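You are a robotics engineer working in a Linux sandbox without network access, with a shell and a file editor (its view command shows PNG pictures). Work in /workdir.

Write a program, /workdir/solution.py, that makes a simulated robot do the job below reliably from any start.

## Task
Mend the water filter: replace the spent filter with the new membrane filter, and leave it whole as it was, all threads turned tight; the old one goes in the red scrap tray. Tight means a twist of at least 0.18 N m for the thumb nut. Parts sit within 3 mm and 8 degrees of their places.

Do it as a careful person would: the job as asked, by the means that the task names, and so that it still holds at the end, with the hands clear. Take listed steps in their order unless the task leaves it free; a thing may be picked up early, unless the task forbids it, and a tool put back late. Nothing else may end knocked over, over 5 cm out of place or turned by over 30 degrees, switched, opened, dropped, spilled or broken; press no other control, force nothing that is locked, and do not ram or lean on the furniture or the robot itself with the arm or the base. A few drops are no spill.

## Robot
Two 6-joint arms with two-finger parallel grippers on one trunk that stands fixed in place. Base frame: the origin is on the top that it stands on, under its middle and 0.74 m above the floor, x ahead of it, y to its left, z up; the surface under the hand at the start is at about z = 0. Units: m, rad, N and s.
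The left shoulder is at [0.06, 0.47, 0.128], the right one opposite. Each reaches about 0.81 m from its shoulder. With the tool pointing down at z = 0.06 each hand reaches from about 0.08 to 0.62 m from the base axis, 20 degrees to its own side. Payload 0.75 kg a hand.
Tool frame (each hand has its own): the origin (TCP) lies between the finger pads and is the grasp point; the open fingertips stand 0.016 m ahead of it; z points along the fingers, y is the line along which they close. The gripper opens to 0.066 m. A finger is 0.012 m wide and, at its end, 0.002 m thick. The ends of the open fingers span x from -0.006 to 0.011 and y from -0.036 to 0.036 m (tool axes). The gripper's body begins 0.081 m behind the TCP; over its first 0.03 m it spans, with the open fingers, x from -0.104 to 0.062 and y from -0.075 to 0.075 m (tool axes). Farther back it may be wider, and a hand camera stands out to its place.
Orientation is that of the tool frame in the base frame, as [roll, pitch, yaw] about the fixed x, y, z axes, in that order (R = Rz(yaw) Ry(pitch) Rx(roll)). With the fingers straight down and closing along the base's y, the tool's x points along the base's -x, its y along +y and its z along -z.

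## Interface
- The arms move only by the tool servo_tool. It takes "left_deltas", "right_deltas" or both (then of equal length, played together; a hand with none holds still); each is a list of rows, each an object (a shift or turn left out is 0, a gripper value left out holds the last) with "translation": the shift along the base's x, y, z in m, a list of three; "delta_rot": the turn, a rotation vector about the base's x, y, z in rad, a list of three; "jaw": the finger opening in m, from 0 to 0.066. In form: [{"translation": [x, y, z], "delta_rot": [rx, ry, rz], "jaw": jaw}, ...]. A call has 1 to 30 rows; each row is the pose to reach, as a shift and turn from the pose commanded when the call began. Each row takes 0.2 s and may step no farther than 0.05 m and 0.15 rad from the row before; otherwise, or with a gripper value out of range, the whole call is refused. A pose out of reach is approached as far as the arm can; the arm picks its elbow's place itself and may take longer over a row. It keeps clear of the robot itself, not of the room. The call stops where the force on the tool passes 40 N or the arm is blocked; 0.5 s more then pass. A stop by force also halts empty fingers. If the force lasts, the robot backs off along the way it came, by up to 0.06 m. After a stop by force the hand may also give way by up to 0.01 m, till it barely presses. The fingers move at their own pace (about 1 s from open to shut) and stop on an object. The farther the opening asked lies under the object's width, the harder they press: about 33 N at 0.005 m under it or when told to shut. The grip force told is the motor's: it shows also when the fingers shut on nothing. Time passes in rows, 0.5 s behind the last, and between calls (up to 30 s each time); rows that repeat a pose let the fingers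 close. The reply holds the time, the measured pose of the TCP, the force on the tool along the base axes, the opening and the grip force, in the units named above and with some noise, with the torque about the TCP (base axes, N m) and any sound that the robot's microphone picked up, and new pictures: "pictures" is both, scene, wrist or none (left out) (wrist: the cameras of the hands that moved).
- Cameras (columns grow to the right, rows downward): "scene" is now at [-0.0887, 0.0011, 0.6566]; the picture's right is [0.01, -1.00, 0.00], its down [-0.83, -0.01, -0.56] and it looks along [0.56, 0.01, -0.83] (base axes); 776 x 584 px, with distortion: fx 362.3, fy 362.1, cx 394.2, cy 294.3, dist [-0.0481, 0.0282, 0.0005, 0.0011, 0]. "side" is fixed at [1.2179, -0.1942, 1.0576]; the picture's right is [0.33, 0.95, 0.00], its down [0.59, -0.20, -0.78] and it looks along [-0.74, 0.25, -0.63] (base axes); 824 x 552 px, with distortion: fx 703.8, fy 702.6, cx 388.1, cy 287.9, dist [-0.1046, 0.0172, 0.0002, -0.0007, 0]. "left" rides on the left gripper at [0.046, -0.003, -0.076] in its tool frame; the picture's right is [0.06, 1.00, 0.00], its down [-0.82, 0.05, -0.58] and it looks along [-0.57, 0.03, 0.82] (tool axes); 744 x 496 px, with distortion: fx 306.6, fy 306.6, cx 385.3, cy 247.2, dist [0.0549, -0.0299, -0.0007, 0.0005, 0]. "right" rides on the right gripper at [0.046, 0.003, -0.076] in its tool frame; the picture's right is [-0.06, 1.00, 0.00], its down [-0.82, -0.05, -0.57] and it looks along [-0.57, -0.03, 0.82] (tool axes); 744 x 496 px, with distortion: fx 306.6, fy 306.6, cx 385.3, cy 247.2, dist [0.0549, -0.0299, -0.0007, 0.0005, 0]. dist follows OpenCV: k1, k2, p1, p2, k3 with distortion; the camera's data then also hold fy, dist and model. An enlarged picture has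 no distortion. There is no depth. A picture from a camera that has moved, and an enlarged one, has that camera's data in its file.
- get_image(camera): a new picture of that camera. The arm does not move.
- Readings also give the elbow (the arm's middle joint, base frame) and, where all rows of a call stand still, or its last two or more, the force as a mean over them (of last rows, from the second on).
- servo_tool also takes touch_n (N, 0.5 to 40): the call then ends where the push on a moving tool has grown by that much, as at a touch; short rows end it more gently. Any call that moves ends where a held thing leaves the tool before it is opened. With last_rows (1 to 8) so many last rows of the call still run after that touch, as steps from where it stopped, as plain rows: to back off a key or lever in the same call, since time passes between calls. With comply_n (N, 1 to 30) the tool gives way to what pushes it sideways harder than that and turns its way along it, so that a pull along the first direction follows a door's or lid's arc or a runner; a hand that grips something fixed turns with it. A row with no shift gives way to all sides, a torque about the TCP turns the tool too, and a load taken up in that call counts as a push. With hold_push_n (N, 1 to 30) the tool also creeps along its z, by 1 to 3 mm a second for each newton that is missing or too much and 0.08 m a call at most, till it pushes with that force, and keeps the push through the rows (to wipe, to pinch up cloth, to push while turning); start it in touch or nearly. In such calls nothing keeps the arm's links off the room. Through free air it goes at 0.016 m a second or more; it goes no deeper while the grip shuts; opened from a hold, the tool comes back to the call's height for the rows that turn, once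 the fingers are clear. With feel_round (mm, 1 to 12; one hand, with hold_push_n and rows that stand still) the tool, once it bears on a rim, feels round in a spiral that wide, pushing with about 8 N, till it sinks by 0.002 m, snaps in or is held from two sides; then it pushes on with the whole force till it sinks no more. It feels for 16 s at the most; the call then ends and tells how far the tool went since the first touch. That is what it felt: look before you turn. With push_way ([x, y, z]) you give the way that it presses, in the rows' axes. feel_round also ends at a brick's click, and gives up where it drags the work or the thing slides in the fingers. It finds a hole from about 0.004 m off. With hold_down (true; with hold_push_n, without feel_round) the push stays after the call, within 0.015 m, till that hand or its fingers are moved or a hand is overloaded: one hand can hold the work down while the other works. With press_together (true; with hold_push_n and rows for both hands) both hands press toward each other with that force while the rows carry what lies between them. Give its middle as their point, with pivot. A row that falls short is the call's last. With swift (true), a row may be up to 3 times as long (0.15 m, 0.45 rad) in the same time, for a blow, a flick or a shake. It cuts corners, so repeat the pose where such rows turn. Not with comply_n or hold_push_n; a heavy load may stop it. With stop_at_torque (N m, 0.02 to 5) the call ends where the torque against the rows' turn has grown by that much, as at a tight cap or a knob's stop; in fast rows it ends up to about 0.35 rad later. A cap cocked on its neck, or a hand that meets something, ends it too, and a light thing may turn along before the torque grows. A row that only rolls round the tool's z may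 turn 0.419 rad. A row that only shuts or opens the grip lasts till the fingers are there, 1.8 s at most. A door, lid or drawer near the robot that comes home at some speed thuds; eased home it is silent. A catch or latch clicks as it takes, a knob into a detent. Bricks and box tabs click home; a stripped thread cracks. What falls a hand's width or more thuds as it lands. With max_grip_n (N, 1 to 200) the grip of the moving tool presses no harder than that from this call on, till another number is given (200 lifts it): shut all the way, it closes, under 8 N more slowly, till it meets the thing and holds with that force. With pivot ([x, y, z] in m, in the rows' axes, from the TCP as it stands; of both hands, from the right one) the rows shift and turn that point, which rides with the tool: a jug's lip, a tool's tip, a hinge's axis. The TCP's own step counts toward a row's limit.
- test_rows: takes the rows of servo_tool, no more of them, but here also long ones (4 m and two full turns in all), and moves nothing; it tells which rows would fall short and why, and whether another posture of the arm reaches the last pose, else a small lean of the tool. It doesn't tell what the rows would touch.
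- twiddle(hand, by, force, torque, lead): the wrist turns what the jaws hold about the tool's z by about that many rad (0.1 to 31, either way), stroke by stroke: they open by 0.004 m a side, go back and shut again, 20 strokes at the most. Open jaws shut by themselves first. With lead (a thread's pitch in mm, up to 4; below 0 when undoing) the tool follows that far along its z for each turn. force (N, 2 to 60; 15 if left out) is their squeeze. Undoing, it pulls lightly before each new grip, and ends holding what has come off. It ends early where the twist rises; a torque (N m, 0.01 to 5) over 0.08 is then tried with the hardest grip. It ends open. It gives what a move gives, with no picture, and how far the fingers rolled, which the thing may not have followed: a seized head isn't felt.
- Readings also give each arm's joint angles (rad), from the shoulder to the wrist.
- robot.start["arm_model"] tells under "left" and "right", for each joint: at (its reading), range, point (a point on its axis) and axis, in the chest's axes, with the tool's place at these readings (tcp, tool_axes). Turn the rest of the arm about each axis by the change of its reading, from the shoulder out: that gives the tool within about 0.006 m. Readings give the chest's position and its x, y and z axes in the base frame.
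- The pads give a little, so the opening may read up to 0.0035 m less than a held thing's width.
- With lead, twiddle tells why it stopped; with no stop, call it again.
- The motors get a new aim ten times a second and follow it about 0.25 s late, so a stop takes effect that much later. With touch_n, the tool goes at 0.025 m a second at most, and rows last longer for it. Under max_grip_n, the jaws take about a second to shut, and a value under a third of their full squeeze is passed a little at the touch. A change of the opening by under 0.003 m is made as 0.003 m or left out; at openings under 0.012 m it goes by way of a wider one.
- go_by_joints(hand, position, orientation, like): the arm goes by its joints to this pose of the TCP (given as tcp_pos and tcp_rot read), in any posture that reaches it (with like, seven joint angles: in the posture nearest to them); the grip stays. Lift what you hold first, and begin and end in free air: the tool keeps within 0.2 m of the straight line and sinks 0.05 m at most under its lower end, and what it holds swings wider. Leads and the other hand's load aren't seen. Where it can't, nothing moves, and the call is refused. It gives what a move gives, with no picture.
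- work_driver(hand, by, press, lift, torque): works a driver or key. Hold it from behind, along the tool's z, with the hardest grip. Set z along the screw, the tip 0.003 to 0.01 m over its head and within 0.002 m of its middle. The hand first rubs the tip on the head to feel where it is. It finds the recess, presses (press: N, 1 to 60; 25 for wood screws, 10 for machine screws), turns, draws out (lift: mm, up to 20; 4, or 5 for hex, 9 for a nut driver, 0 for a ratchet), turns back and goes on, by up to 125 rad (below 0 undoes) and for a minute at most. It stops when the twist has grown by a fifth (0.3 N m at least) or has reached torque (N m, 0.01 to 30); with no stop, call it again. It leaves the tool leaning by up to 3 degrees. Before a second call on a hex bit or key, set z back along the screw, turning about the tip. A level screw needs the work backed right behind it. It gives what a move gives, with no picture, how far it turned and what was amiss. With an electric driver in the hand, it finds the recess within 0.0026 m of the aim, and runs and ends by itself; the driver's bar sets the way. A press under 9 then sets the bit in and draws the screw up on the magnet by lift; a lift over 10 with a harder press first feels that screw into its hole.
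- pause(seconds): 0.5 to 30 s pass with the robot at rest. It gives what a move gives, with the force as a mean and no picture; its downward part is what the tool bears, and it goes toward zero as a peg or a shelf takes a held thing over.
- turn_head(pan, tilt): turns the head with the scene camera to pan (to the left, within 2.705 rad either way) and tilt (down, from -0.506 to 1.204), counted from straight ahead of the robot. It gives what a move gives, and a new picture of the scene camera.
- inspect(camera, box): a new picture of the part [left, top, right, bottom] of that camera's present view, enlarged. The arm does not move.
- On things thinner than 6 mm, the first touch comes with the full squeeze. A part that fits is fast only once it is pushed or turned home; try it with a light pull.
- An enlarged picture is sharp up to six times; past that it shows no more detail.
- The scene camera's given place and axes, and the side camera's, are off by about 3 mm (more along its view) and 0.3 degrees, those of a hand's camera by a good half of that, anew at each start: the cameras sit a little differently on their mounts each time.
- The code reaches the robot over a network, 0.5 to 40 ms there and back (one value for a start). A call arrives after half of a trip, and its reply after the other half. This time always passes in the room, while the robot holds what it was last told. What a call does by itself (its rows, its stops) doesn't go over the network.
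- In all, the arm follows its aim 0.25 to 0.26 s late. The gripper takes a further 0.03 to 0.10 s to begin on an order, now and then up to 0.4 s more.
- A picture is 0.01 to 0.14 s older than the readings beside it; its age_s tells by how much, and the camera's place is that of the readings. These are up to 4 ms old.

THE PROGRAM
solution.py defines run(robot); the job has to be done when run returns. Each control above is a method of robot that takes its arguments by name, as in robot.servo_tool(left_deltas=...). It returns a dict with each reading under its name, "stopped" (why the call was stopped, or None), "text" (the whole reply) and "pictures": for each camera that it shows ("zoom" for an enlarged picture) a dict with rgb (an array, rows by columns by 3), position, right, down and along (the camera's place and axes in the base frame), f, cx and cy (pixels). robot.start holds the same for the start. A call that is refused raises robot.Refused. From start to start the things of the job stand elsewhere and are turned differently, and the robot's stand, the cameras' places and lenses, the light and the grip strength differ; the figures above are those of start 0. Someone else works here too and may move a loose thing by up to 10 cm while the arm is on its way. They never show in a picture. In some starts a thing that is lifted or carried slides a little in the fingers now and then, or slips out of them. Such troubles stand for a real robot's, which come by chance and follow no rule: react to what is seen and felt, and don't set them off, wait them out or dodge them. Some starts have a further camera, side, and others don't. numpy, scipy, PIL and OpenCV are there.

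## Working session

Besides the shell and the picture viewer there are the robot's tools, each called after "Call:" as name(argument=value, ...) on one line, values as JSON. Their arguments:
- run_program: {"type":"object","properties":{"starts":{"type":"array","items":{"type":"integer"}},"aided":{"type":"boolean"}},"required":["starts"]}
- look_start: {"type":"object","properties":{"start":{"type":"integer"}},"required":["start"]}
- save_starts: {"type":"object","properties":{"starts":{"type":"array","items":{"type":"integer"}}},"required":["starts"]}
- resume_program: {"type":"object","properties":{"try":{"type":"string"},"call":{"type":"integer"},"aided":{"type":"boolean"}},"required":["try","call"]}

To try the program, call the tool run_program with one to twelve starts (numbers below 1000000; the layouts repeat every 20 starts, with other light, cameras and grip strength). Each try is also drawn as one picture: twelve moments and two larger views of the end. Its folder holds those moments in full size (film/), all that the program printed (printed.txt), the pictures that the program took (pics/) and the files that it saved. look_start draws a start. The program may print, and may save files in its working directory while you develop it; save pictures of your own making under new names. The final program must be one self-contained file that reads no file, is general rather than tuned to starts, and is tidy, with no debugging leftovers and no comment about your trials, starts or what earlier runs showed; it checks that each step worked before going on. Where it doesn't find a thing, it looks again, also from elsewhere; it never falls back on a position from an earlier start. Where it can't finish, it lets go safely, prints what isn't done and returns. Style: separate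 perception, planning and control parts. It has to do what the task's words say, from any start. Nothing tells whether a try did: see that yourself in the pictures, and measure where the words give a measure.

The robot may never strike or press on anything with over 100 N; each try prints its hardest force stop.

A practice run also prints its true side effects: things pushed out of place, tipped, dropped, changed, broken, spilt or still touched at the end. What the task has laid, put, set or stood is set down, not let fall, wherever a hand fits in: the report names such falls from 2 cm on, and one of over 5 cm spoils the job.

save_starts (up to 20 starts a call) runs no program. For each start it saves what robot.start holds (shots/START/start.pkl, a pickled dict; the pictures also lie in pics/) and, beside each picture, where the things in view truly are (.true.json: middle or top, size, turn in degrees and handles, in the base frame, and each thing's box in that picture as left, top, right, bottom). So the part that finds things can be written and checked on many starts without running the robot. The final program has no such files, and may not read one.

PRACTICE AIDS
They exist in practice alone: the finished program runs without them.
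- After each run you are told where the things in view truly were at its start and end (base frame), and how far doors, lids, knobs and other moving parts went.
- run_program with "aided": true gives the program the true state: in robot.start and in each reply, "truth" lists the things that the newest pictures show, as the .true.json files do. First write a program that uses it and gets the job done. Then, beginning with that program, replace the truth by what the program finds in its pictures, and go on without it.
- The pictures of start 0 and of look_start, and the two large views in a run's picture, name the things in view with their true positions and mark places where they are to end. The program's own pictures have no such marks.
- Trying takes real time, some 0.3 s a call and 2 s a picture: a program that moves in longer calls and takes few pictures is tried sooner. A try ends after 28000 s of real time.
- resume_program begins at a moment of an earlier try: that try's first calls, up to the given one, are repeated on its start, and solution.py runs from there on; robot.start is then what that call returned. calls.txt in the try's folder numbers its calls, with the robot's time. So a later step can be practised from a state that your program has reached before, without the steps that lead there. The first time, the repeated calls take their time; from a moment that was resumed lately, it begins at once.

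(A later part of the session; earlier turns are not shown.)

```bash
cd /workdir && cat src/a_geom.py src/b_kit.py
```

```text
"""Mends the water filter: takes the pipe links, the thumb nuts and the clamp bar off, puts the spent
filter in the scrap tray, sets the new one in, and builds everything up again with the nuts tight.

Perception fits models of the kit to the edges in the pictures. Planning picks grips, free ways and
places to put parts down. Control steers the soft arms by what the hand cameras show. The job, at the
end of the file, strings the steps together, checks each one and takes it up again after a trouble.
"""

import collections
import copy
import itertools

import cv2
import numpy as np
from scipy.optimize import linear_sum_assignment
from scipy.spatial import ConvexHull
from scipy.spatial.transform import Rotation

# ======================================================================================
# Geometry: poses are 4 x 4 matrices, lengths are metres, angles radians
# ======================================================================================

MM = 0.001
DEG = np.pi / 180
EX, EY, EZ = np.eye(3)


def turn(vector):
    return cv2.Rodrigues(np.asarray(vector, float).reshape(3, 1))[0]


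def turn_vector(matrix):
    return Rotation.from_matrix(matrix).as_rotvec()


def pose(position=(0, 0, 0), rotation=None):
    result = np.eye(4)
    result[:3, 3] = position
    if rotation is not None:
        result[:3, :3] = rotation
    return result


def inverse(p):
    return pose(-p[:3, :3].T @ p[:3, 3], p[:3, :3].T)


def tidied(p):
    """The pose with rounding errors taken out of its rotation."""
    rotation = p[:3, :3]
    return pose(p[:3, 3], rotation @ (3 * np.eye(3) - rotation.T @ rotation) / 2)


def apply(p, points):
    return np.asarray(points, float) @ p[:3, :3].T + p[:3, 3]


def shifted(p, shift):
    return pose(p[:3, 3] + shift, p[:3, :3])


def nudged(p, step):
    """The pose after a shift (step[:3]) and a turn about its origin (step[3:]), in outer axes."""
    return pose(p[:3, 3] + step[:3], turn(step[3:]) @ p[:3, :3])


def difference(goal, p):
    """The step for which nudged(p, step) is the goal."""
    return np.r_[goal[:3, 3] - p[:3, 3], turn_vector(goal[:3, :3] @ p[:3, :3].T)]


def norm(vectors):
    return np.sqrt(np.sum(np.square(vectors), axis=-1))


def unit(vectors):
    return vectors / np.maximum(norm(vectors), 1e-12)[..., None]


def angle_between(a, b):
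    return float(np.arccos(np.clip(unit(a) @ unit(b), -1, 1)))


def wrapped(angle):
    return (angle + np.pi) % (2 * np.pi) - np.pi


def yaw_of(p):
    return float(np.arctan2(p[1, 0] - p[0, 1], p[0, 0] + p[1, 1]))


def upright(position, yaw=0.0):
    return pose(position, turn(EZ * yaw))


def raised(p, height):
    return shifted(p, EZ * height)


def grid(*axes):
    return np.stack(np.meshgrid(*axes), -1).reshape(-1, len(axes))


# ======================================================================================
# Solids: they give points along their edges, can be hit by rays, and tell their distance
# ======================================================================================

EDGE_STEP = 1.0 * MM


def line_samples(a, b):
    count = max(2, int(norm(b - a) / EDGE_STEP))
    along = (np.arange(count) + 0.5)[:, None] / count
    return a + along * (b - a), np.tile((b - a) / count, (count, 1))


def join_samples(samples):
    if not samples:
        return np.zeros((0, 3)), np.zeros((0, 3))
    return np.vstack([s[0] for s in samples]), np.vstack([s[1] for s in samples])


class Hull:
    """The convex hull of some corners. Without 'traced' it only hides what is behind it."""

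    label = None

    def __init__(self, corners, material, traced=True):
        self.corners = np.array(corners, float)
        self.material = material
        hull = ConvexHull(self.corners)
        self.faces = hull.simplices
        self.planes = np.unique(np.round(hull.equations, 8), axis=0)
        self.middle = (self.corners.min(0) + self.corners.max(0)) / 2
        self.radius = norm(self.corners - self.middle).max()
        creases = set()
        for face, others in enumerate(hull.neighbors if traced else []):
            for other in others:
                if hull.equations[face, :3] @ hull.equations[other, :3] < 0.999:
                    creases.add(tuple(sorted(set(hull.simplices[face]) & set(hull.simplices[other]))))
        self.creases = join_samples([line_samples(*self.corners[list(c)]) for c in sorted(creases)])

    def edges(self, eye):
        return self.creases

    def hit(self, eye, rays):
        slope = self.planes[:, :3] @ rays.T
        gap = -(self.planes[:, :3] @ eye + self.planes[:, 3])[:, None]
        reach = gap / np.where(np.abs(slope) < 1e-12, 1e-12, slope)
        enter = np.where(slope < 0, reach, -np.inf).max(0)
        leave = np.where(slope >= 0, reach, np.inf).min(0)
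        return np.where((enter < leave) & (enter > 0), enter, np.inf)

    def distance(self, points):
        return (points @ self.planes[:, :3].T + self.planes[:, 3]).max(-1)

    def skin(self, step=0.01):
        """Points on the surface, about a step apart."""
        points = []
        for a, b, c in self.corners[self.faces]:
            count = int(np.ceil(max(norm(a - b), norm(b - c), norm(c - a)) / step))
            u, v = grid(*[np.linspace(0, 1, count + 1)] * 2).T
            points.append((a + np.outer(u, b - a) + np.outer(v, c - a))[u + v < 1.001])
        points = np.vstack(points)
        return np.vstack([self.corners, points[np.unique(np.round(points / step), axis=0, return_index=True)[1]]])


def block(size_x, size_y, low, high, material, at=(0, 0), traced=True):
    corners = [(at[0] + sx * size_x / 2, at[1] + sy * size_y / 2, z)
               for sx in (-1, 1) for sy in (-1, 1) for z in (low, high)]
    return Hull(corners, material, traced)


class Round:
    """A solid of revolution about the z axis of its frame, given by (radius, height) pairs.
    Between the two heights of 'label' it may have any colour."""

    def __init__(self, profile, material, frame=None, traced=True, label=None):
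        self.profile = np.array(profile, float)
        self.material, self.label = material, label
        self.frame = np.eye(4) if frame is None else frame
        self.back = inverse(self.frame)
        self.traced = traced
        low, high = self.profile[0, 1], self.profile[-1, 1]
        self.middle = apply(self.frame, [0, 0, (low + high) / 2])
        self.radius = np.hypot(self.profile[:, 0].max(), (high - low) / 2)
        self.bands = [(r0, z0, z1, (r1 - r0) / (z1 - z0))
                      for (r0, z0), (r1, z1) in zip(self.profile, self.profile[1:]) if z1 > z0]
        rims = []
        for radius, z in self.profile if traced else []:
            count = max(40, int(2 * np.pi * radius / EDGE_STEP))
            angles = np.arange(count) * 2 * np.pi / count
            cos, sin = radius * np.cos(angles), radius * np.sin(angles)
            rims.append((np.c_[cos, sin, np.full(count, z)], np.c_[-sin, cos, 0 * cos] * 2 * np.pi / count))
        self.rims = join_samples(rims)

    def edges(self, eye):
        x, y, z = apply(self.back, eye)
        samples = [self.rims]
        for r0, z0, z1, slope in self.bands if self.traced else []:
            ratio = (r0 + slope * (z - z0)) / max(np.hypot(x, y), 1e-9)
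            for side in (-1, 1) if abs(ratio) < 1 else ():
                angle = np.arctan2(y, x) + side * np.arccos(ratio)
                out = np.array([np.cos(angle), np.sin(angle), 0])
                samples.append(line_samples(r0 * out + z0 * EZ, (r0 + slope * (z1 - z0)) * out + z1 * EZ))
        points, steps = join_samples(samples)
        return apply(self.frame, points), steps @ self.frame[:3, :3].T

    def hit(self, eye, rays):
        ex, ey, ez = apply(self.back, eye)
        dx, dy, dz = (rays @ self.frame[:3, :3]).T
        dz = np.where(np.abs(dz) < 1e-9, 1e-9, dz)
        best = np.full(len(rays), np.inf)
        for r0, z0, z1, slope in self.bands:
            level = r0 + slope * (ez - z0)
            a = dx * dx + dy * dy - (slope * dz) ** 2
            a = np.where(np.abs(a) < 1e-12, 1e-12, a)
            b = ex * dx + ey * dy - level * slope * dz
            square = b * b - a * (ex * ex + ey * ey - level * level)
            reach = (-b - np.sqrt(np.maximum(square, 0))) / a
            z = ez + reach * dz
            best = np.where((square > 0) & (z >= z0) & (z <= z1) & (reach > 0) & (reach < best), reach, best)
            for z, radius in ((z0, r0), (z1, r0 + slope * (z1 - z0))):
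                reach = (z - ez) / dz
                inside = (ex + reach * dx) ** 2 + (ey + reach * dy) ** 2 <= radius * radius
                best = np.where(inside & (reach > 0) & (reach < best), reach, best)
        return best

    def distance(self, points):
        x, y, z = apply(self.back, points).T
        aside = np.hypot(x, y) - self.profile[:, 0].max()
        beyond = np.maximum(self.profile[0, 1] - z, z - self.profile[-1, 1])
        return np.where((aside > 0) & (beyond > 0), np.hypot(aside, beyond), np.maximum(aside, beyond))

    def skin(self, step=0.01):
        radius, low, high = self.profile[:, 0].max(), self.profile[0, 1], self.profile[-1, 1]
        angle, z = grid(np.arange(12) * np.pi / 6, np.linspace(low, high, 2 + int((high - low) / step))).T
        return apply(self.frame, np.c_[radius * np.cos(angle), radius * np.sin(angle), z])


class Body:
    """Solids that move as one."""

    def __init__(self, name, solids, place=None):
        self.name = name
        self.solids = solids
        self.place = np.eye(4) if place is None else place

    def distance(self, points):
        local = apply(inverse(self.place), points)
        return np.min([solid.distance(local) for solid in self.solids], axis=0)

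    def skin(self, step=0.01):
        return np.vstack([solid.skin(step) for solid in self.solids])

# ======================================================================================
# The kit and the fingers: what they look like. The rack's frame has its y along the row
# of filters and z = 0 on the table; a part's frame is at the middle of its underside
# ======================================================================================

# name: redness, blueness, their spreads, least and greatest brightness (see colour_features)
MATERIALS = {
    "unknown": (0.0, 0.0, 9.0, 9.0, 0.0, 9.0),
    "hidden": (0.0, 0.0, 9.0, 9.0, 0.0, 9.0),
    "table": (0.04, -0.10, 0.09, 0.14, 4.7, 5.6),
    "mat": (-0.23, 0.25, 0.12, 0.12, 4.0, 5.25),
    "base": (-0.10, 0.05, 0.08, 0.08, 4.1, 5.2),
    "steel": (0.0, 0.03, 0.09, 0.09, 4.2, 5.6),
    "screw": (0.0, 0.0, 0.10, 0.11, 3.8, 5.6),
    "black": (0.0, 0.02, 0.14, 0.14, 2.5, 4.3),
    "white": (0.0, -0.01, 0.07, 0.08, 5.1, 5.6),
    "seal": (-0.6, 0.5, 0.35, 0.25, 4.5, 5.5),
    "blue": (-0.6, 0.5, 0.35, 0.25, 4.4, 5.5),
    "green": (-0.75, -0.45, 0.35, 0.2, 4.1, 5.3),
    "brown": (0.45, -0.55, 0.18, 0.3, 3.9, 5.2),
    "stained": (0.09, -0.07, 0.09, 0.10, 4.4, 5.5),
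    "yellow": (0.13, -0.95, 0.12, 0.42, 4.7, 5.6),
    "cork": (0.35, -0.45, 0.16, 0.22, 4.3, 5.4),
    "red": (1.05, -0.05, 0.35, 0.18, 4.3, 5.5),
}
MATERIAL = {name: number for number, name in enumerate(MATERIALS)}
MATERIAL_TABLE = np.array(list(MATERIALS.values()), np.float32)
# The redness and blueness of the table and of the mat in plain light, and the least brightness of each
PLAIN_COLOURS = (((0.013, -0.063), 4.85), ((-0.173, 0.178), 4.2))
SPENT, FRESH = "brown", "yellow"
FITTED_COLOURS = ("white", "blue", SPENT, "green")

MAT_SIZE, MAT_TOP = np.array([0.3058, 0.6756]), 0.009
RING_Y, RING_RADIUS, RING_TOP = -0.2602, 0.030, 0.0227
PITCH, STUD_Y, STUD_TOP, BASE_TOP = 0.063, 0.150, 0.176, 0.0422
FOOT_Z, FILTER_RADIUS, FILTER_SHOULDER, FILTER_HEIGHT, NIPPLE_RADIUS = 0.023, 0.024, 0.125, 0.149, 0.008
LABEL_HEIGHTS, LABEL_HALF_ANGLE = (0.040, 0.100), 79 * DEG
BAR_Z, BAR_SIZE = 0.1482, (0.0371, 0.3355, 0.009)
NUT_Z, NUT_RADIUS, NUT_HEIGHT, THREAD_Z, THREAD_LEAD = 0.1572, 0.0147, 0.017, 0.165, 0.00125
LINK_Z, PIPE_Z, PIPE_RADIUS = 0.158, 0.0256, 0.0075
TRAY_SIZE, TRAY_FLOOR = (0.200, 0.105, 0.035), 0.004
SLOT_YS = PITCH * np.array([1.5, 0.5, -0.5, -1.5])


def board_solids():
    return [block(*MAT_SIZE + 0.08, -0.01, 0, "table", traced=False),
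            block(*MAT_SIZE + 0.004, 0, MAT_TOP - 0.0002, "table", traced=False),
            block(*MAT_SIZE, MAT_TOP - 0.0002, MAT_TOP, "mat"),
            Round([(RING_RADIUS, MAT_TOP), (RING_RADIUS, RING_TOP)], "cork", pose((0, RING_Y, 0)))]


def mast_foot_solids():
    return [Round([(0.062, 0), (0.062, 0.04)], "hidden", pose((0.02, 0, 0)), False)]


def rack_solids():
    solids = [block(0.0913, 0.3438, MAT_TOP, 0.0110, "hidden", traced=False),
              block(0.0913, 0.3438, 0.0110, 0.0112, "steel"),
              block(0.083, 0.335, 0.0112, BASE_TOP, "base", traced=False)]
    return solids + [Round([(0.007, BASE_TOP), (0.007, BAR_Z)], "steel", pose((0, y, 0))) for y in (-STUD_Y, STUD_Y)]


def stud_solids():
    length = STUD_TOP - BAR_Z
    return [Round([(0.004, 0), (0.004, length - MM), (0.003, length)], "screw")]


def filter_solids(colour):
    radius, top, nipple = FILTER_RADIUS, FILTER_SHOULDER, NIPPLE_RADIUS
    return [Round([(radius - 0.0042, 0), (radius, 0.0042), (radius, BASE_TOP - FOOT_Z), (radius, top - 0.0042),
                   (radius - 0.0042, top)], colour, label=LABEL_HEIGHTS),
            Round([(nipple, top), (nipple, FILTER_HEIGHT - 0.0027), (nipple - 0.0015, FILTER_HEIGHT)],
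                  "stained" if colour == SPENT else "white")]


def bar_solids():
    top = BAR_SIZE[2]
    holes = [(y, 0.0092) for y in SLOT_YS] + [(-STUD_Y, 0.0052), (STUD_Y, 0.0052)]
    return [block(*BAR_SIZE[:2], 0, top, "steel")] + [
        Round([(radius, top), (radius, top + 0.0001)], "unknown", pose((0, y, 0))) for y, radius in holes]


def nut_solids():
    return [Round([(0.0070, 0), (0.0070, 0.003)], "black", traced=False),
            Round([(0.0135, 0.003), (NUT_RADIUS, 0.0055), (NUT_RADIUS, 0.0160), (0.0139, NUT_HEIGHT)], "black")]


def link_solids():
    solids = [Round([(PIPE_RADIUS, -PITCH / 2), (PIPE_RADIUS, PITCH / 2)], "white",
                    pose((0, 0, PIPE_Z), turn(EX * np.pi / 2)))]
    for y in (-PITCH / 2, PITCH / 2):
        solids.append(Round([(0.0125, 0.0046), (0.0125, 0.031), (0.0097, 0.034)], "white", pose((0, y, 0))))
        solids.append(Round([(0.01245, 0), (0.01245, 0.0046)], "seal", pose((0, y, 0))))
    return solids


def tray_solids():
    length, width, height = TRAY_SIZE
    corner, foot = 0.0063, 0.0052
    return [Hull([(sx * (length / 2 - a - inset), sy * (width / 2 - b - inset), z) for sx in (-1, 1) for sy in (-1, 1)
                  for a, b in ((corner, 0), (0, corner)) for z, inset in ((0, foot), (foot, 0), (height, 0))], "red")]


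BLADE = np.array([(8.7, 0.2, 16.7), (-1.4, -0.1, 15.95), (-22.3, 5.65, -42.2), (15.6, 17.7, -19.9)]) * MM


def on_both_fingers(corners, opening, material, traced=False):
    return [Hull((corners + (0, opening / 2, 0)) * (1, side, 1), material, traced) for side in (-1, 1)]


def finger_solids(opening, traced=False):
    """The fingers as the hand's camera sees them, in the tool's frame; only the blades have a known outline."""
    back = np.array([(8, 3, 9), (-1, 2, 10), (19, 7, -27), (19, 60, -27), (24, 7, -81), (24, 60, -81),
                     (-24, 7, -42), (-30, 7, -81), (-30, 60, -81)]) * MM
    return (on_both_fingers(BLADE, opening, "black" if traced else "hidden", traced)
            + on_both_fingers(back[2:] if traced else back, opening, "hidden"))


def finger_bulk(opening):
    """The room that the fingers need."""
    corners = np.vstack([BLADE, grid([-0.030, 0.024], [0, 0.042], [-0.081]), grid([-0.003, 0.010], [0.003], [0.016])])
    return on_both_fingers(corners, opening, "hidden")


def gripper_solids():
    """The gripper's body and its camera, in the tool's frame."""
    return [block(0.166, 0.150, -0.20, -0.081, "hidden", (-0.021, 0), False),
            block(0.055, 0.050, -0.10, -0.064, "hidden", (0.055, 0), False)]
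```

```bash
cd /workdir && ls runs | tail -5; ls runs/031* | head -30; for d in runs/031*/*147*; do ls $d; cat $d/printed.txt | head -40; done 2>/dev/null
```

```text
031_start151
031_start152
031_start153
031_start154
031_start155
runs/031_start144:
calls.txt
film
film.png
pics
printed.txt
solution.py

runs/031_start145:
calls.txt
film
film.png
pics
printed.txt
solution.py

runs/031_start146:
calls.txt
film
film.png
pics
printed.txt
solution.py

runs/031_start147:
calls.txt
film
film.png
pics
printed.txt
```

```bash
cd /workdir && cat src/z_dev.py src/i_run.py; cat /tmp/ed1.py; ls ck | sed 's/_[0-9]*\.ck//' | sort | uniq -c | awk '{print $2}' | tr '\n' ' '
```

```text
import pickle, time, os, glob, traceback
def fmt(v,k=1e3): return '['+' '.join('%.1f'%(x*k) for x in np.ravel(v))+']'
def fpose(e): return fmt(e[:3])+fmt(e[3:],1/DEG)
class Rec:
    def __init__(s, robot):
        s._r=robot; s.start=robot.start; s.Refused=robot.Refused; s.n=0; s.tag=''; s.t0=time.time(); s.clock=robot.start['clock']; s.truth=None
        s._keep('start',{},robot.start)
    def _keep(s,name,kw,r):
        q={k:v for k,v in r.items() if k!='pictures'}
        q['pictures']={c:{k:(v if k!='rgb' else cv2.imencode('.png',v)[1]) for k,v in p.items()} for c,p in (r.get('pictures') or {}).items()}
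        with open('log.pkl','ab') as f: pickle.dump((s.n,s.tag,name,kw,q),f)
        s.last=r; s.clock=r.get('clock',s.clock)
        if r.get('pictures'): s.truth=r.get('truth')
    def __getattr__(s,name):
        def call(**kw):
            r=getattr(s._r,name)(**kw); s.n+=1
            s._keep(name,kw,r)
            if r.get('stopped') or r.get('heard'): T('     !!',name,r.get('stopped'),r.get('heard'))
            return r
        return call
REC=None; JOB=None
def T(*a):
    with open('trace.txt','a') as f: print('#%d t%.0f'%(REC.n,REC.clock),*a,file=f)
import builtins
def print(*a,**k):
    builtins.print(*a,**k)
    if not k and REC: T('PRINT',*a)
def state(job):
    S=job.scene
    d=dict(colours=[p.material for p in S.filters],board=S.board.place,rack=S.rack.place,parts={p.name:(p.place,p.state) for p in S.parts},
           scene={k:v for k,v in vars(S).items() if isinstance(v,(float,int,np.ndarray))},room=[b.place for b in job.bar_room],
           job={k:v for k,v in vars(job).items() if isinstance(v,(float,int,np.ndarray,set))})
    for side,h in job.hands.items():
        plain=lambda o:{k:v for k,v in vars(o).items() if isinstance(v,(float,bool,str,np.ndarray))}
        d[side]=dict(hand=plain(h),held=h.held and h.held.name,arm=plain(h.arm),chain=plain(h.arm.chain),lag=plain(h.arm.lag))
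    return d
def restore(job,d):
    S=job.scene; S.stock(d['colours']); S.board.place=d['board']; S.rack.place=d['rack']; vars(S).update(d['scene']); vars(job).update(d.get('job',{}))
    for p in S.parts: p.place,p.state=d['parts'][p.name]
    job.bar_room=[S.bar.stand_in(p) for p in d['room']]
    for side,h in job.hands.items():
        e=d[side]; h.hold=None; vars(h).update(e['hand']); h.held=([p for p in S.parts if p.name==e['held']]+[None])[0]
        vars(h.arm).update(e['arm']); vars(h.arm.chain).update(e['chain']); vars(h.arm.lag).update(e['lag'])
TRUE={'spent filter':'spent filter','new filter':'new membrane filter','clamp bar':'clamp bar','scrap tray':'red scrap tray','white filter':'sediment filter','blue filter':'carbon filter','green filter':'polishing filter'}
def vs_truth(part):
    name=TRUE.get(part.name) or part.name.split(' ',1)[1]
    tr=[t for t in REC.truth or [] if t['name']==name]; rk=[t for t in REC.truth or [] if t['name']=='blue kit board']
    if not tr or not rk: return part.name+':-'
    c=part.centre-np.r_[JOB.scene.board.place[:2,3]-rk[0]['centre'][:2],0]
    t=min(tr,key=lambda t:norm(np.array(t['centre'])-c))
    return '%s err%s z%.1f tilt %.1f/%s'%(part.name,fmt(c-t['centre']),part.place[2,3]*1e3,part.tilt/DEG,t['tilt'])+('' if part.round and 'filter' not in name else ' yaw %.1f/%.0f'%(yaw_of(part.place)/DEG,t['yaw']+90))
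def hook(cls,name,after):
    f=getattr(cls,name)
    def g(s,*a,**k):
        arm=s.arm if hasattr(s,'arm') else s
        pre=arm.pose if hasattr(arm,'pose') else None
        if name=='locate':
            with open('looks.pkl','ab') as fh: pickle.dump((REC.n,s.side,[p.name for p in (a[1] if len(a)>1 else ())],state(JOB)),fh)
        r=f(s,*a,**k); after(s,a,k,r,pre); return r
    setattr(cls,name,g)
def a_locate(h,a,k,r,pre):
    S=h.scene; parts=list(a[1] if len(a)>1 else ())+[h.held]*(h.held is not None)
    T(h.side[0],'look',r,'%.2f/%d'%agreement(h.outlines,[b for b in S.bodies() if b is not h.held]),'corr',fpose(difference(h.arm.pose,pre)),'|',*['%s %.2f/%d;'%(vs_truth(p),*agreement(h.outlines,[p])) for p in parts],
      *(['hold',fpose(difference(h.hold,h.hold0))] if h.held and getattr(h,'hold0',None) is not None else []))
def rel(arm): return fmt(arm.pose[:3,3]-JOB.scene.rack.place[:3,3])
def install():
    hook(Hand,'locate',a_locate)
    hook(Arm,'move',lambda s,a,k,r,p:T(s.side[0],'move',rel(s),'miss',fpose(difference(a[0],s.pose))))
    hook(Arm,'settle',lambda s,a,k,r,p:T(s.side[0],'settle',fpose(difference(a[0]@pose(a[1]),p@pose(a[1]))),'->',fpose(difference(a[0]@pose(a[1]),s.pose@pose(a[1])))))
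    hook(Arm,'push',lambda s,a,k,r,p:T(s.side[0],'push',a[0][2],'moved',fpose(difference(s.pose,p)),rel(s),'F',REC.last.get(s.side+'_force'),'w',s.width))
    hook(Arm,'grip',lambda s,a,k,r,p:T(s.side[0],'grip',a,'moved',fpose(difference(s.pose,p)),'w',s.width))
    hook(Arm,'wind',lambda s,a,k,r,p:T(s.side[0],'wind %.2f'%a[0],'lag %.1f'%((a[0]-s.winding)*1e3),'Tz',s.torque[2],'twist %.3f'%s.twist(),'moved',fmt((s.pose-p)[:3,3]),rel(s),'w',s.width))
    hook(Groping,'missed',lambda s,a,k,r,p:T('   MISSED',fpose(a[0])))
    hook(Scene,'find',lambda s,a,k,r,p:T('   find',r,a[1].state,vs_truth(a[1])))
    hook(Scene,'read_label',lambda s,a,k,r,p:T('   label +-%.0f'%(r/DEG),vs_truth(s.fresh)))
    hook(Job,'recover',lambda s,a,k,r,p:T('   recovered'))
    hook(Hand,'go',lambda s,a,k,r,p:T(s.side[0],'go',rel(s.arm),'miss',fpose(difference(a[0],s.arm.pose)),'q',s.arm.joints.round(2),'lean %.0f'%(angle_between(-s.arm.pose[:3,2],EZ)/DEG)))
    hook(Hand,'close_on',lambda s,a,k,r,p:setattr(s,'hold0',s.hold))
def dev_run(robot,until=99):
    global REC,JOB
    REC=Rec(robot); install(); first=0
    number=int(os.getcwd().split('start')[-1].split('_')[0]); os.makedirs('/workdir/ck',exist_ok=True)
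    if robot.start['clock']>0.5:
        cks=[pickle.load(open(f,'rb')) for f in glob.glob(f'/workdir/ck/{number}_*.ck')]
        key=lambda c:abs(c['clock']-robot.start['clock'])+1e3*norm(np.array(c['at'])-np.r_[robot.start['left_tcp_pos'],robot.start['right_tcp_pos']])
        ck=min(cks,key=key); print('resume',ck['step'],ck['n'],key(ck))
        REC.start=pickle.load(open(f'/workdir/ck/{number}.start','rb')); JOB=Job(REC); restore(JOB,ck['state']); first=ck['step']; REC.n=ck['n']
    else:
        pickle.dump(dict(robot.start),open(f'/workdir/ck/{number}.start','wb')); JOB=Job(REC)
    for k,(text,step,args) in list(enumerate(JOB.steps()))[first:until]:
        T('=====',k,text)
        try: ok=JOB.perform(text,step,args)
        except Exception as e:
            T(traceback.format_exc()); print('CRASH',k,text,repr(e)); break
        if not ok: print('FAILED',k,text); JOB.give_up(); break
        if k in (16,): REC.get_image(camera='scene')
        r=REC.pause(seconds=0.5)
        pickle.dump(dict(step=k+1,n=REC.n,clock=r['clock'],at=np.r_[r['left_tcp_pos'],r['right_tcp_pos']],state=state(JOB)),open(f'/workdir/ck/{number}_{os.path.basename(os.getcwd())[:3]}_{k+1}.ck','wb'))
        T('checkpoint',k+1)
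    print('calls',REC.n,'clock',REC.clock,'real %.0f'%(time.time()-REC.t0))


def run(robot):
    job = Job(robot)
    steps = job.steps()
    for number, step in enumerate(steps):
        if not job.perform(*step):
            job.give_up()
            print("Not done: " + "; ".join(text for text, _, _ in steps[number:]) + ".")
            return
    print("The water filter is mended.")
import re
def sub(f,a,b,n=1):
    s=open(f).read(); assert s.count(a)>=1,(f,a); assert n!=1 or s.count(a)==1,(f,a,s.count(a)); open(f,'w').write(s.replace(a,b))
def between(f,a,b,new):
    s=open(f).read(); i=s.index(a); j=s.index(b,i) if b else len(s); open(f,'w').write(s[:i]+new+s[j:])
0.start 0_008 1.start 11.start 11_008 123.start 123_022 127.start 127_022 134.start 134_026 134_030 16.start 16_008 1_008 2.start 20.start 20_009 21.start 2100.start 2100_019 2101.start 2101_019 2102.start 2102_019 2103.start 2103_019 2104.start 2104_019 2105.start 2105_019 2112.start 2112_019 2113.start 2113_019 2113_020 2114.start 2114_019 2114_020 2115.start 2115_019 2116.start 2116_019 2117.start 2117_019 21_009 22.start 22_009 23.start 23_009 24.start 24_009 25.start 25_009 26.start 26_009 27.start 27_009 28.start 28_009 2_008 31.start 31_009 36.start 36_009 37.start 37_009 4.start 40.start 40_011 40_020 41.start 41_011 42.start 42_011 43.start 43_011 44.start 44_011 45.start 45_011 46.start 46_011 47.start 47_011 48.start 48_011 49.start 49_011 4_008 5.start 50.start 500.start 500_026 500_030 505.start 505_030 50_011 51.start 512.start 512_030 51_014 52.start 52_012 53.start 53_012 54.start 544.start 544_026 54_012 55.start 55_012 56.start 56_012 56_020 57.start 57_011 58.start 58_012 59.start 59_012 5_008 60.start 604.start 604_030 60_012 61.start 617.start 617_026 617_030 61_014 62.start 624.start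 624_030 62_014 63.start 63_014 64.start 640.start 640_030 644.start 644_030 64_012 65.start 65_014 65_020 65_022 66.start 664.start 664_030 665.start 665_030 66_014 66_020 67.start 679.start 679_030 67_012 68.start 68_012 69.start 69_014 70.start 70_014 73.start 73_014 74.start 74_014 76.start 76_014 77.start 77_012 78.start 78_018 79.start 79_018 79_022 8.start 80.start 80_018 80_022 81.start 81_018 82.start 82_018 83.start 83_018 84.start 84_018 84_020 85.start 85_018 86.start 86_018 87.start 87_018 88.start 88_018 89.start 89_018 8_008 90.start 90_020 91.start 91_020 92.start 92_020 92_022 93.start 93_020 94.start 94_020 97.start 97_014 
```

```bash
cd /workdir && for n in 147 149 146 155; do echo == $n; cat runs/031_start$n/printed.txt; done; head -c 600 runs/031_start147/calls.txt; ls runs/031_start147/pics | wc -l; ls runs/031_start147/pics | tail -40 | tr '\n' ' '; grep -n "" runs/031_start147/calls.txt | wc -l
```

```text
== 147
The right thumb nut is tight: 0.37 N m.
While trying to screw the left thumb nut tight: the left arm was stopped in row 3 (left hand): the held thing left the tool; the commanded pose is now the measured one.
The left thumb nut is tight: 0.35 N m.
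The water filter is mended.
== 149
The right thumb nut is tight: 0.33 N m.
The left thumb nut is tight: 0.32 N m.
While trying to push the left pipe link on: the left pipe link is not seen in its place.
While trying to push the left pipe link on: the left hand has no free way to [0.315 0.059 0.225].
The water filter is mended.
== 146
While trying to put the spent filter in the scrap tray: the fingers do not get down round the spent filter.
The right thumb nut is tight: 0.33 N m.
The left thumb nut is tight: 0.35 N m.
The water filter is mended.
== 155
While trying to lift the clamp bar off: the right arm was stopped in row 5 (right hand): the held thing left the tool; the commanded pose is now the measured one.
The right thumb nut is tight: 0.34 N m.
The left thumb nut is tight: 0.33 N m.
The water filter is mended.
1 0.2 s get_image
2 3.5 s get_image
3 4.6 s go_by_joints
4 4.6 s get_image
5 5.8 s go_by_joints
6 11.2 s servo_tool
7 11.2 s get_image
8 16.5 s servo_tool
9 16.5 s get_image
10 22.1 s servo_tool
11 22.1 s get_image
12 27.2 s servo_tool
13 27.2 s get_image
14 27.5 s get_image
15 27.6 s inspect
16 30.5 s get_image
17 30.6 s inspect
18 41.8 s servo_tool
19 41.8 s get_image
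20 43.4 s servo_tool
21 43.4 s get_image
22 45.2 s servo_tool
23 46.1 s servo_tool
24 46.8 s servo_tool
25 47.9 s servo_tool
26 49.5 s servo_tool
27 51.0 s servo_tool
28 52.5 s servo_tool
29 52.5 s get_image
30 58.3 s servo_too286
661_left.json 661_left.png 664_left.json 664_left.png 672_left.json 672_left.png 681_left.json 681_left.png 684_left.json 684_left.png 686_left.json 686_left.png 692_left.json 692_left.png 695_left.json 695_left.png 697_left.json 697_left.png 700_left.json 700_left.png 704_left.json 704_left.png 708_left.json 708_left.png 711_right.json 711_right.png 713_right.json 713_right.png 718_right.json 718_right.png 720_right.json 720_right.png 722_right.json 722_right.png 726_right.json 726_right.png 732_right.json 732_right.png 736_right.json 736_right.png 683
```

View /workdir/runs/031_start147/film.png

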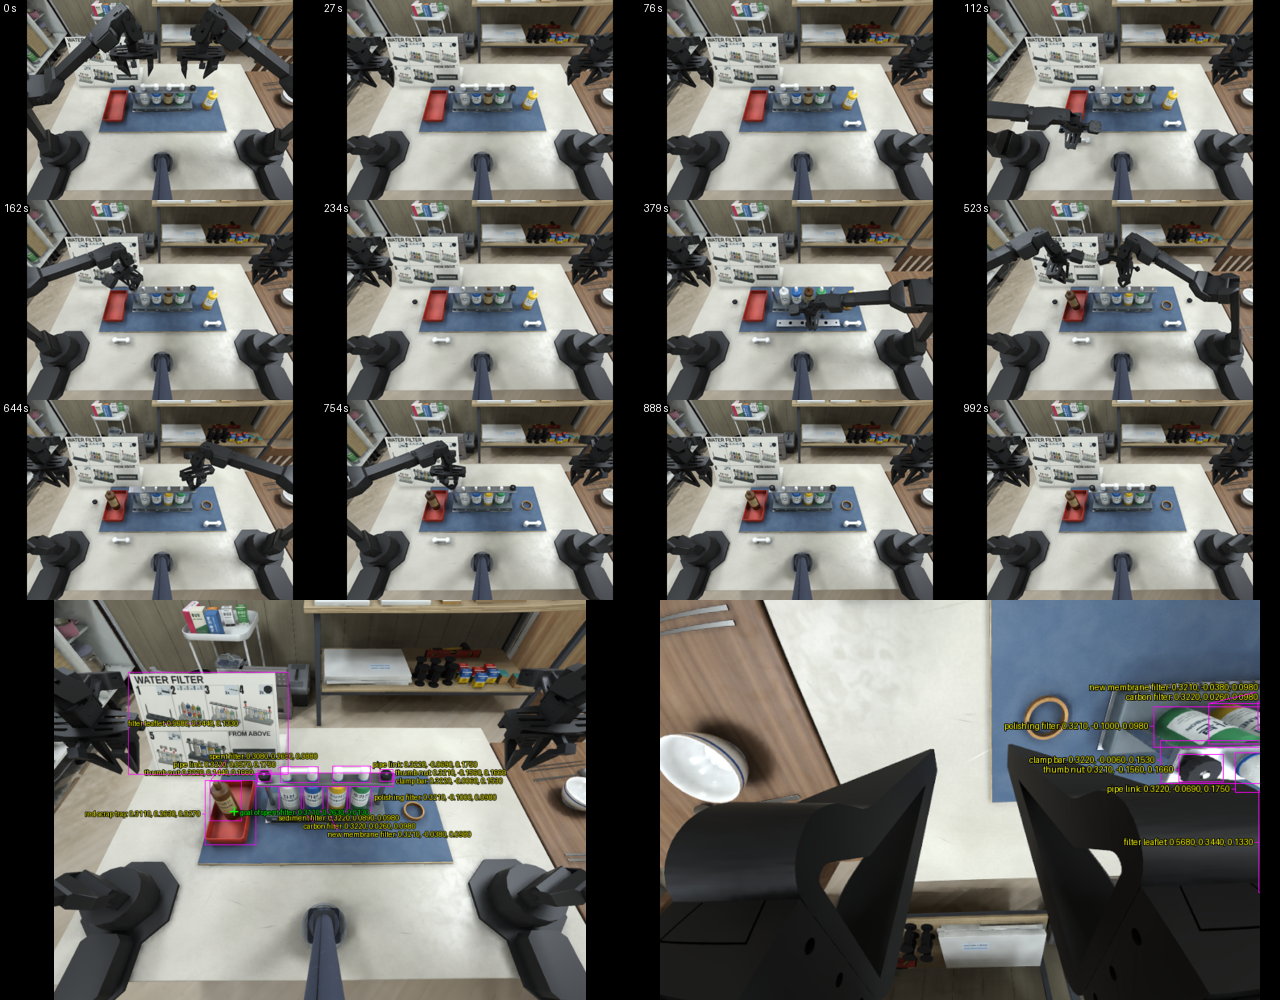

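```bash
cd /workdir && awk 'NR>=500 && NR<=640' runs/031_start147/calls.txt | cut -c1-110 | tr '\n' ';' | sed 's/ s servo_tool//g; s/ s get_image/ IMG/g'; echo; ls runs/031_start147/pics | grep png | tail -75 | tr '\n' ' '
```

```text
500 753.9 IMG;501 754.9;502 755.8;503 757.3;504 757.3 IMG;505 758.7;506 758.7 IMG;507 760.3;508 760.3 IMG;509 761.9;510 764.0;511 764.0 IMG;512 765.1;513 765.8;514 766.9;515 768.5;516 770.0;517 771.5;518 773.0;519 774.6;520 775.4;521 776.3;522 780.4;523 780.5 IMG;524 781.6;525 782.3;526 783.4;527 784.9;528 786.5;529 788.0;530 789.6;531 791.1;532 791.9;533 792.8;534 796.9;535 796.9 IMG;536 798.1;537 798.8;538 799.7;539 801.3;540 802.9;541 804.4;542 805.9;543 807.4;544 808.1;545 809.1;546 813.2;547 813.2 IMG;548 814.3;549 815.0;550 816.1;551 817.7;552 819.2;553 820.7;554 822.2;555 823.8;556 824.5;557 825.8;558 830.0;559 830.0 IMG;560 831.1;561 831.8;562 832.9;563 834.5;564 836.0;565 837.5;566 839.0;567 840.6;568 841.3;569 842.2;570 846.3;571 846.3 IMG;572 847.5;573 848.2;574 849.3;575 850.8;576 852.3;577 853.9;578 855.4;579 856.9;580 857.6;581 859.0;582 863.1;583 863.1 IMG;584 864.2;585 864.9;586 866.0;587 867.2;588 868.3;589 869.4;590 870.5;591 871.7;592 872.8;593 873.9;594 875.0;595 876.1;596 877.3;597 879.1;598 879.8;599 881.1;600 882.7;601 883.4 s go_by_joints;602 884.1 s go_by_joints;603 887.9;604 887.9 IMG;605 891.7;606 891.7 IMG;607 893.3;608 893.3 IMG;609 894.9;610 897.0;611 897.0 IMG;612 898.0;613 898.8;614 900.0;615 901.1;616 901.8;617 902.7;618 904.1;619 904.1 IMG;620 904.9;621 906.1;622 907.4;623 908.7;624 910.0;625 910.8;626 911.7;627 913.2;628 913.2 IMG;629 920.1;630 926.2;631 926.2 IMG;632 927.7;633 927.8 IMG;634 929.5;635 930.4;636 931.1;637 932.2;638 934.2;639 934.2 IMG;640 939.0;
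318_right.png 320_right.png 322_right.png 329_right.png 336_right.png 340_right.png 342_right.png 344_right.png 346_right.png 353_right.png 355_right.png 357_left.png 359_right.png 360_left.png 363_right.png 370_right.png 375_right.png 378_right.png 380_right.png 385_right.png 387_right.png 389_right.png 393_right.png 398_right.png 402_right.png 404_right.png 406_right.png 411_right.png 423_right.png 434_right.png 450_right.png 461_right.png 475_right.png 487_right.png 506_right.png 527_right.png 531_left.png 533_left.png 538_left.png 540_left.png 542_left.png 545_left.png 550_left.png 554_left.png 556_left.png 558_left.png 561_left.png 573_left.png 586_left.png 598_left.png 610_left.png 623_left.png 635_left.png 657_scene.png 659_left.png 661_left.png 664_left.png 672_left.png 681_left.png 684_left.png 686_left.png 692_left.png 695_left.png 697_left.png 700_left.png 704_left.png 708_left.png 711_right.png 713_right.png 718_right.png 720_right.png 722_right.png 726_right.png 732_right.png 736_right.png 
```

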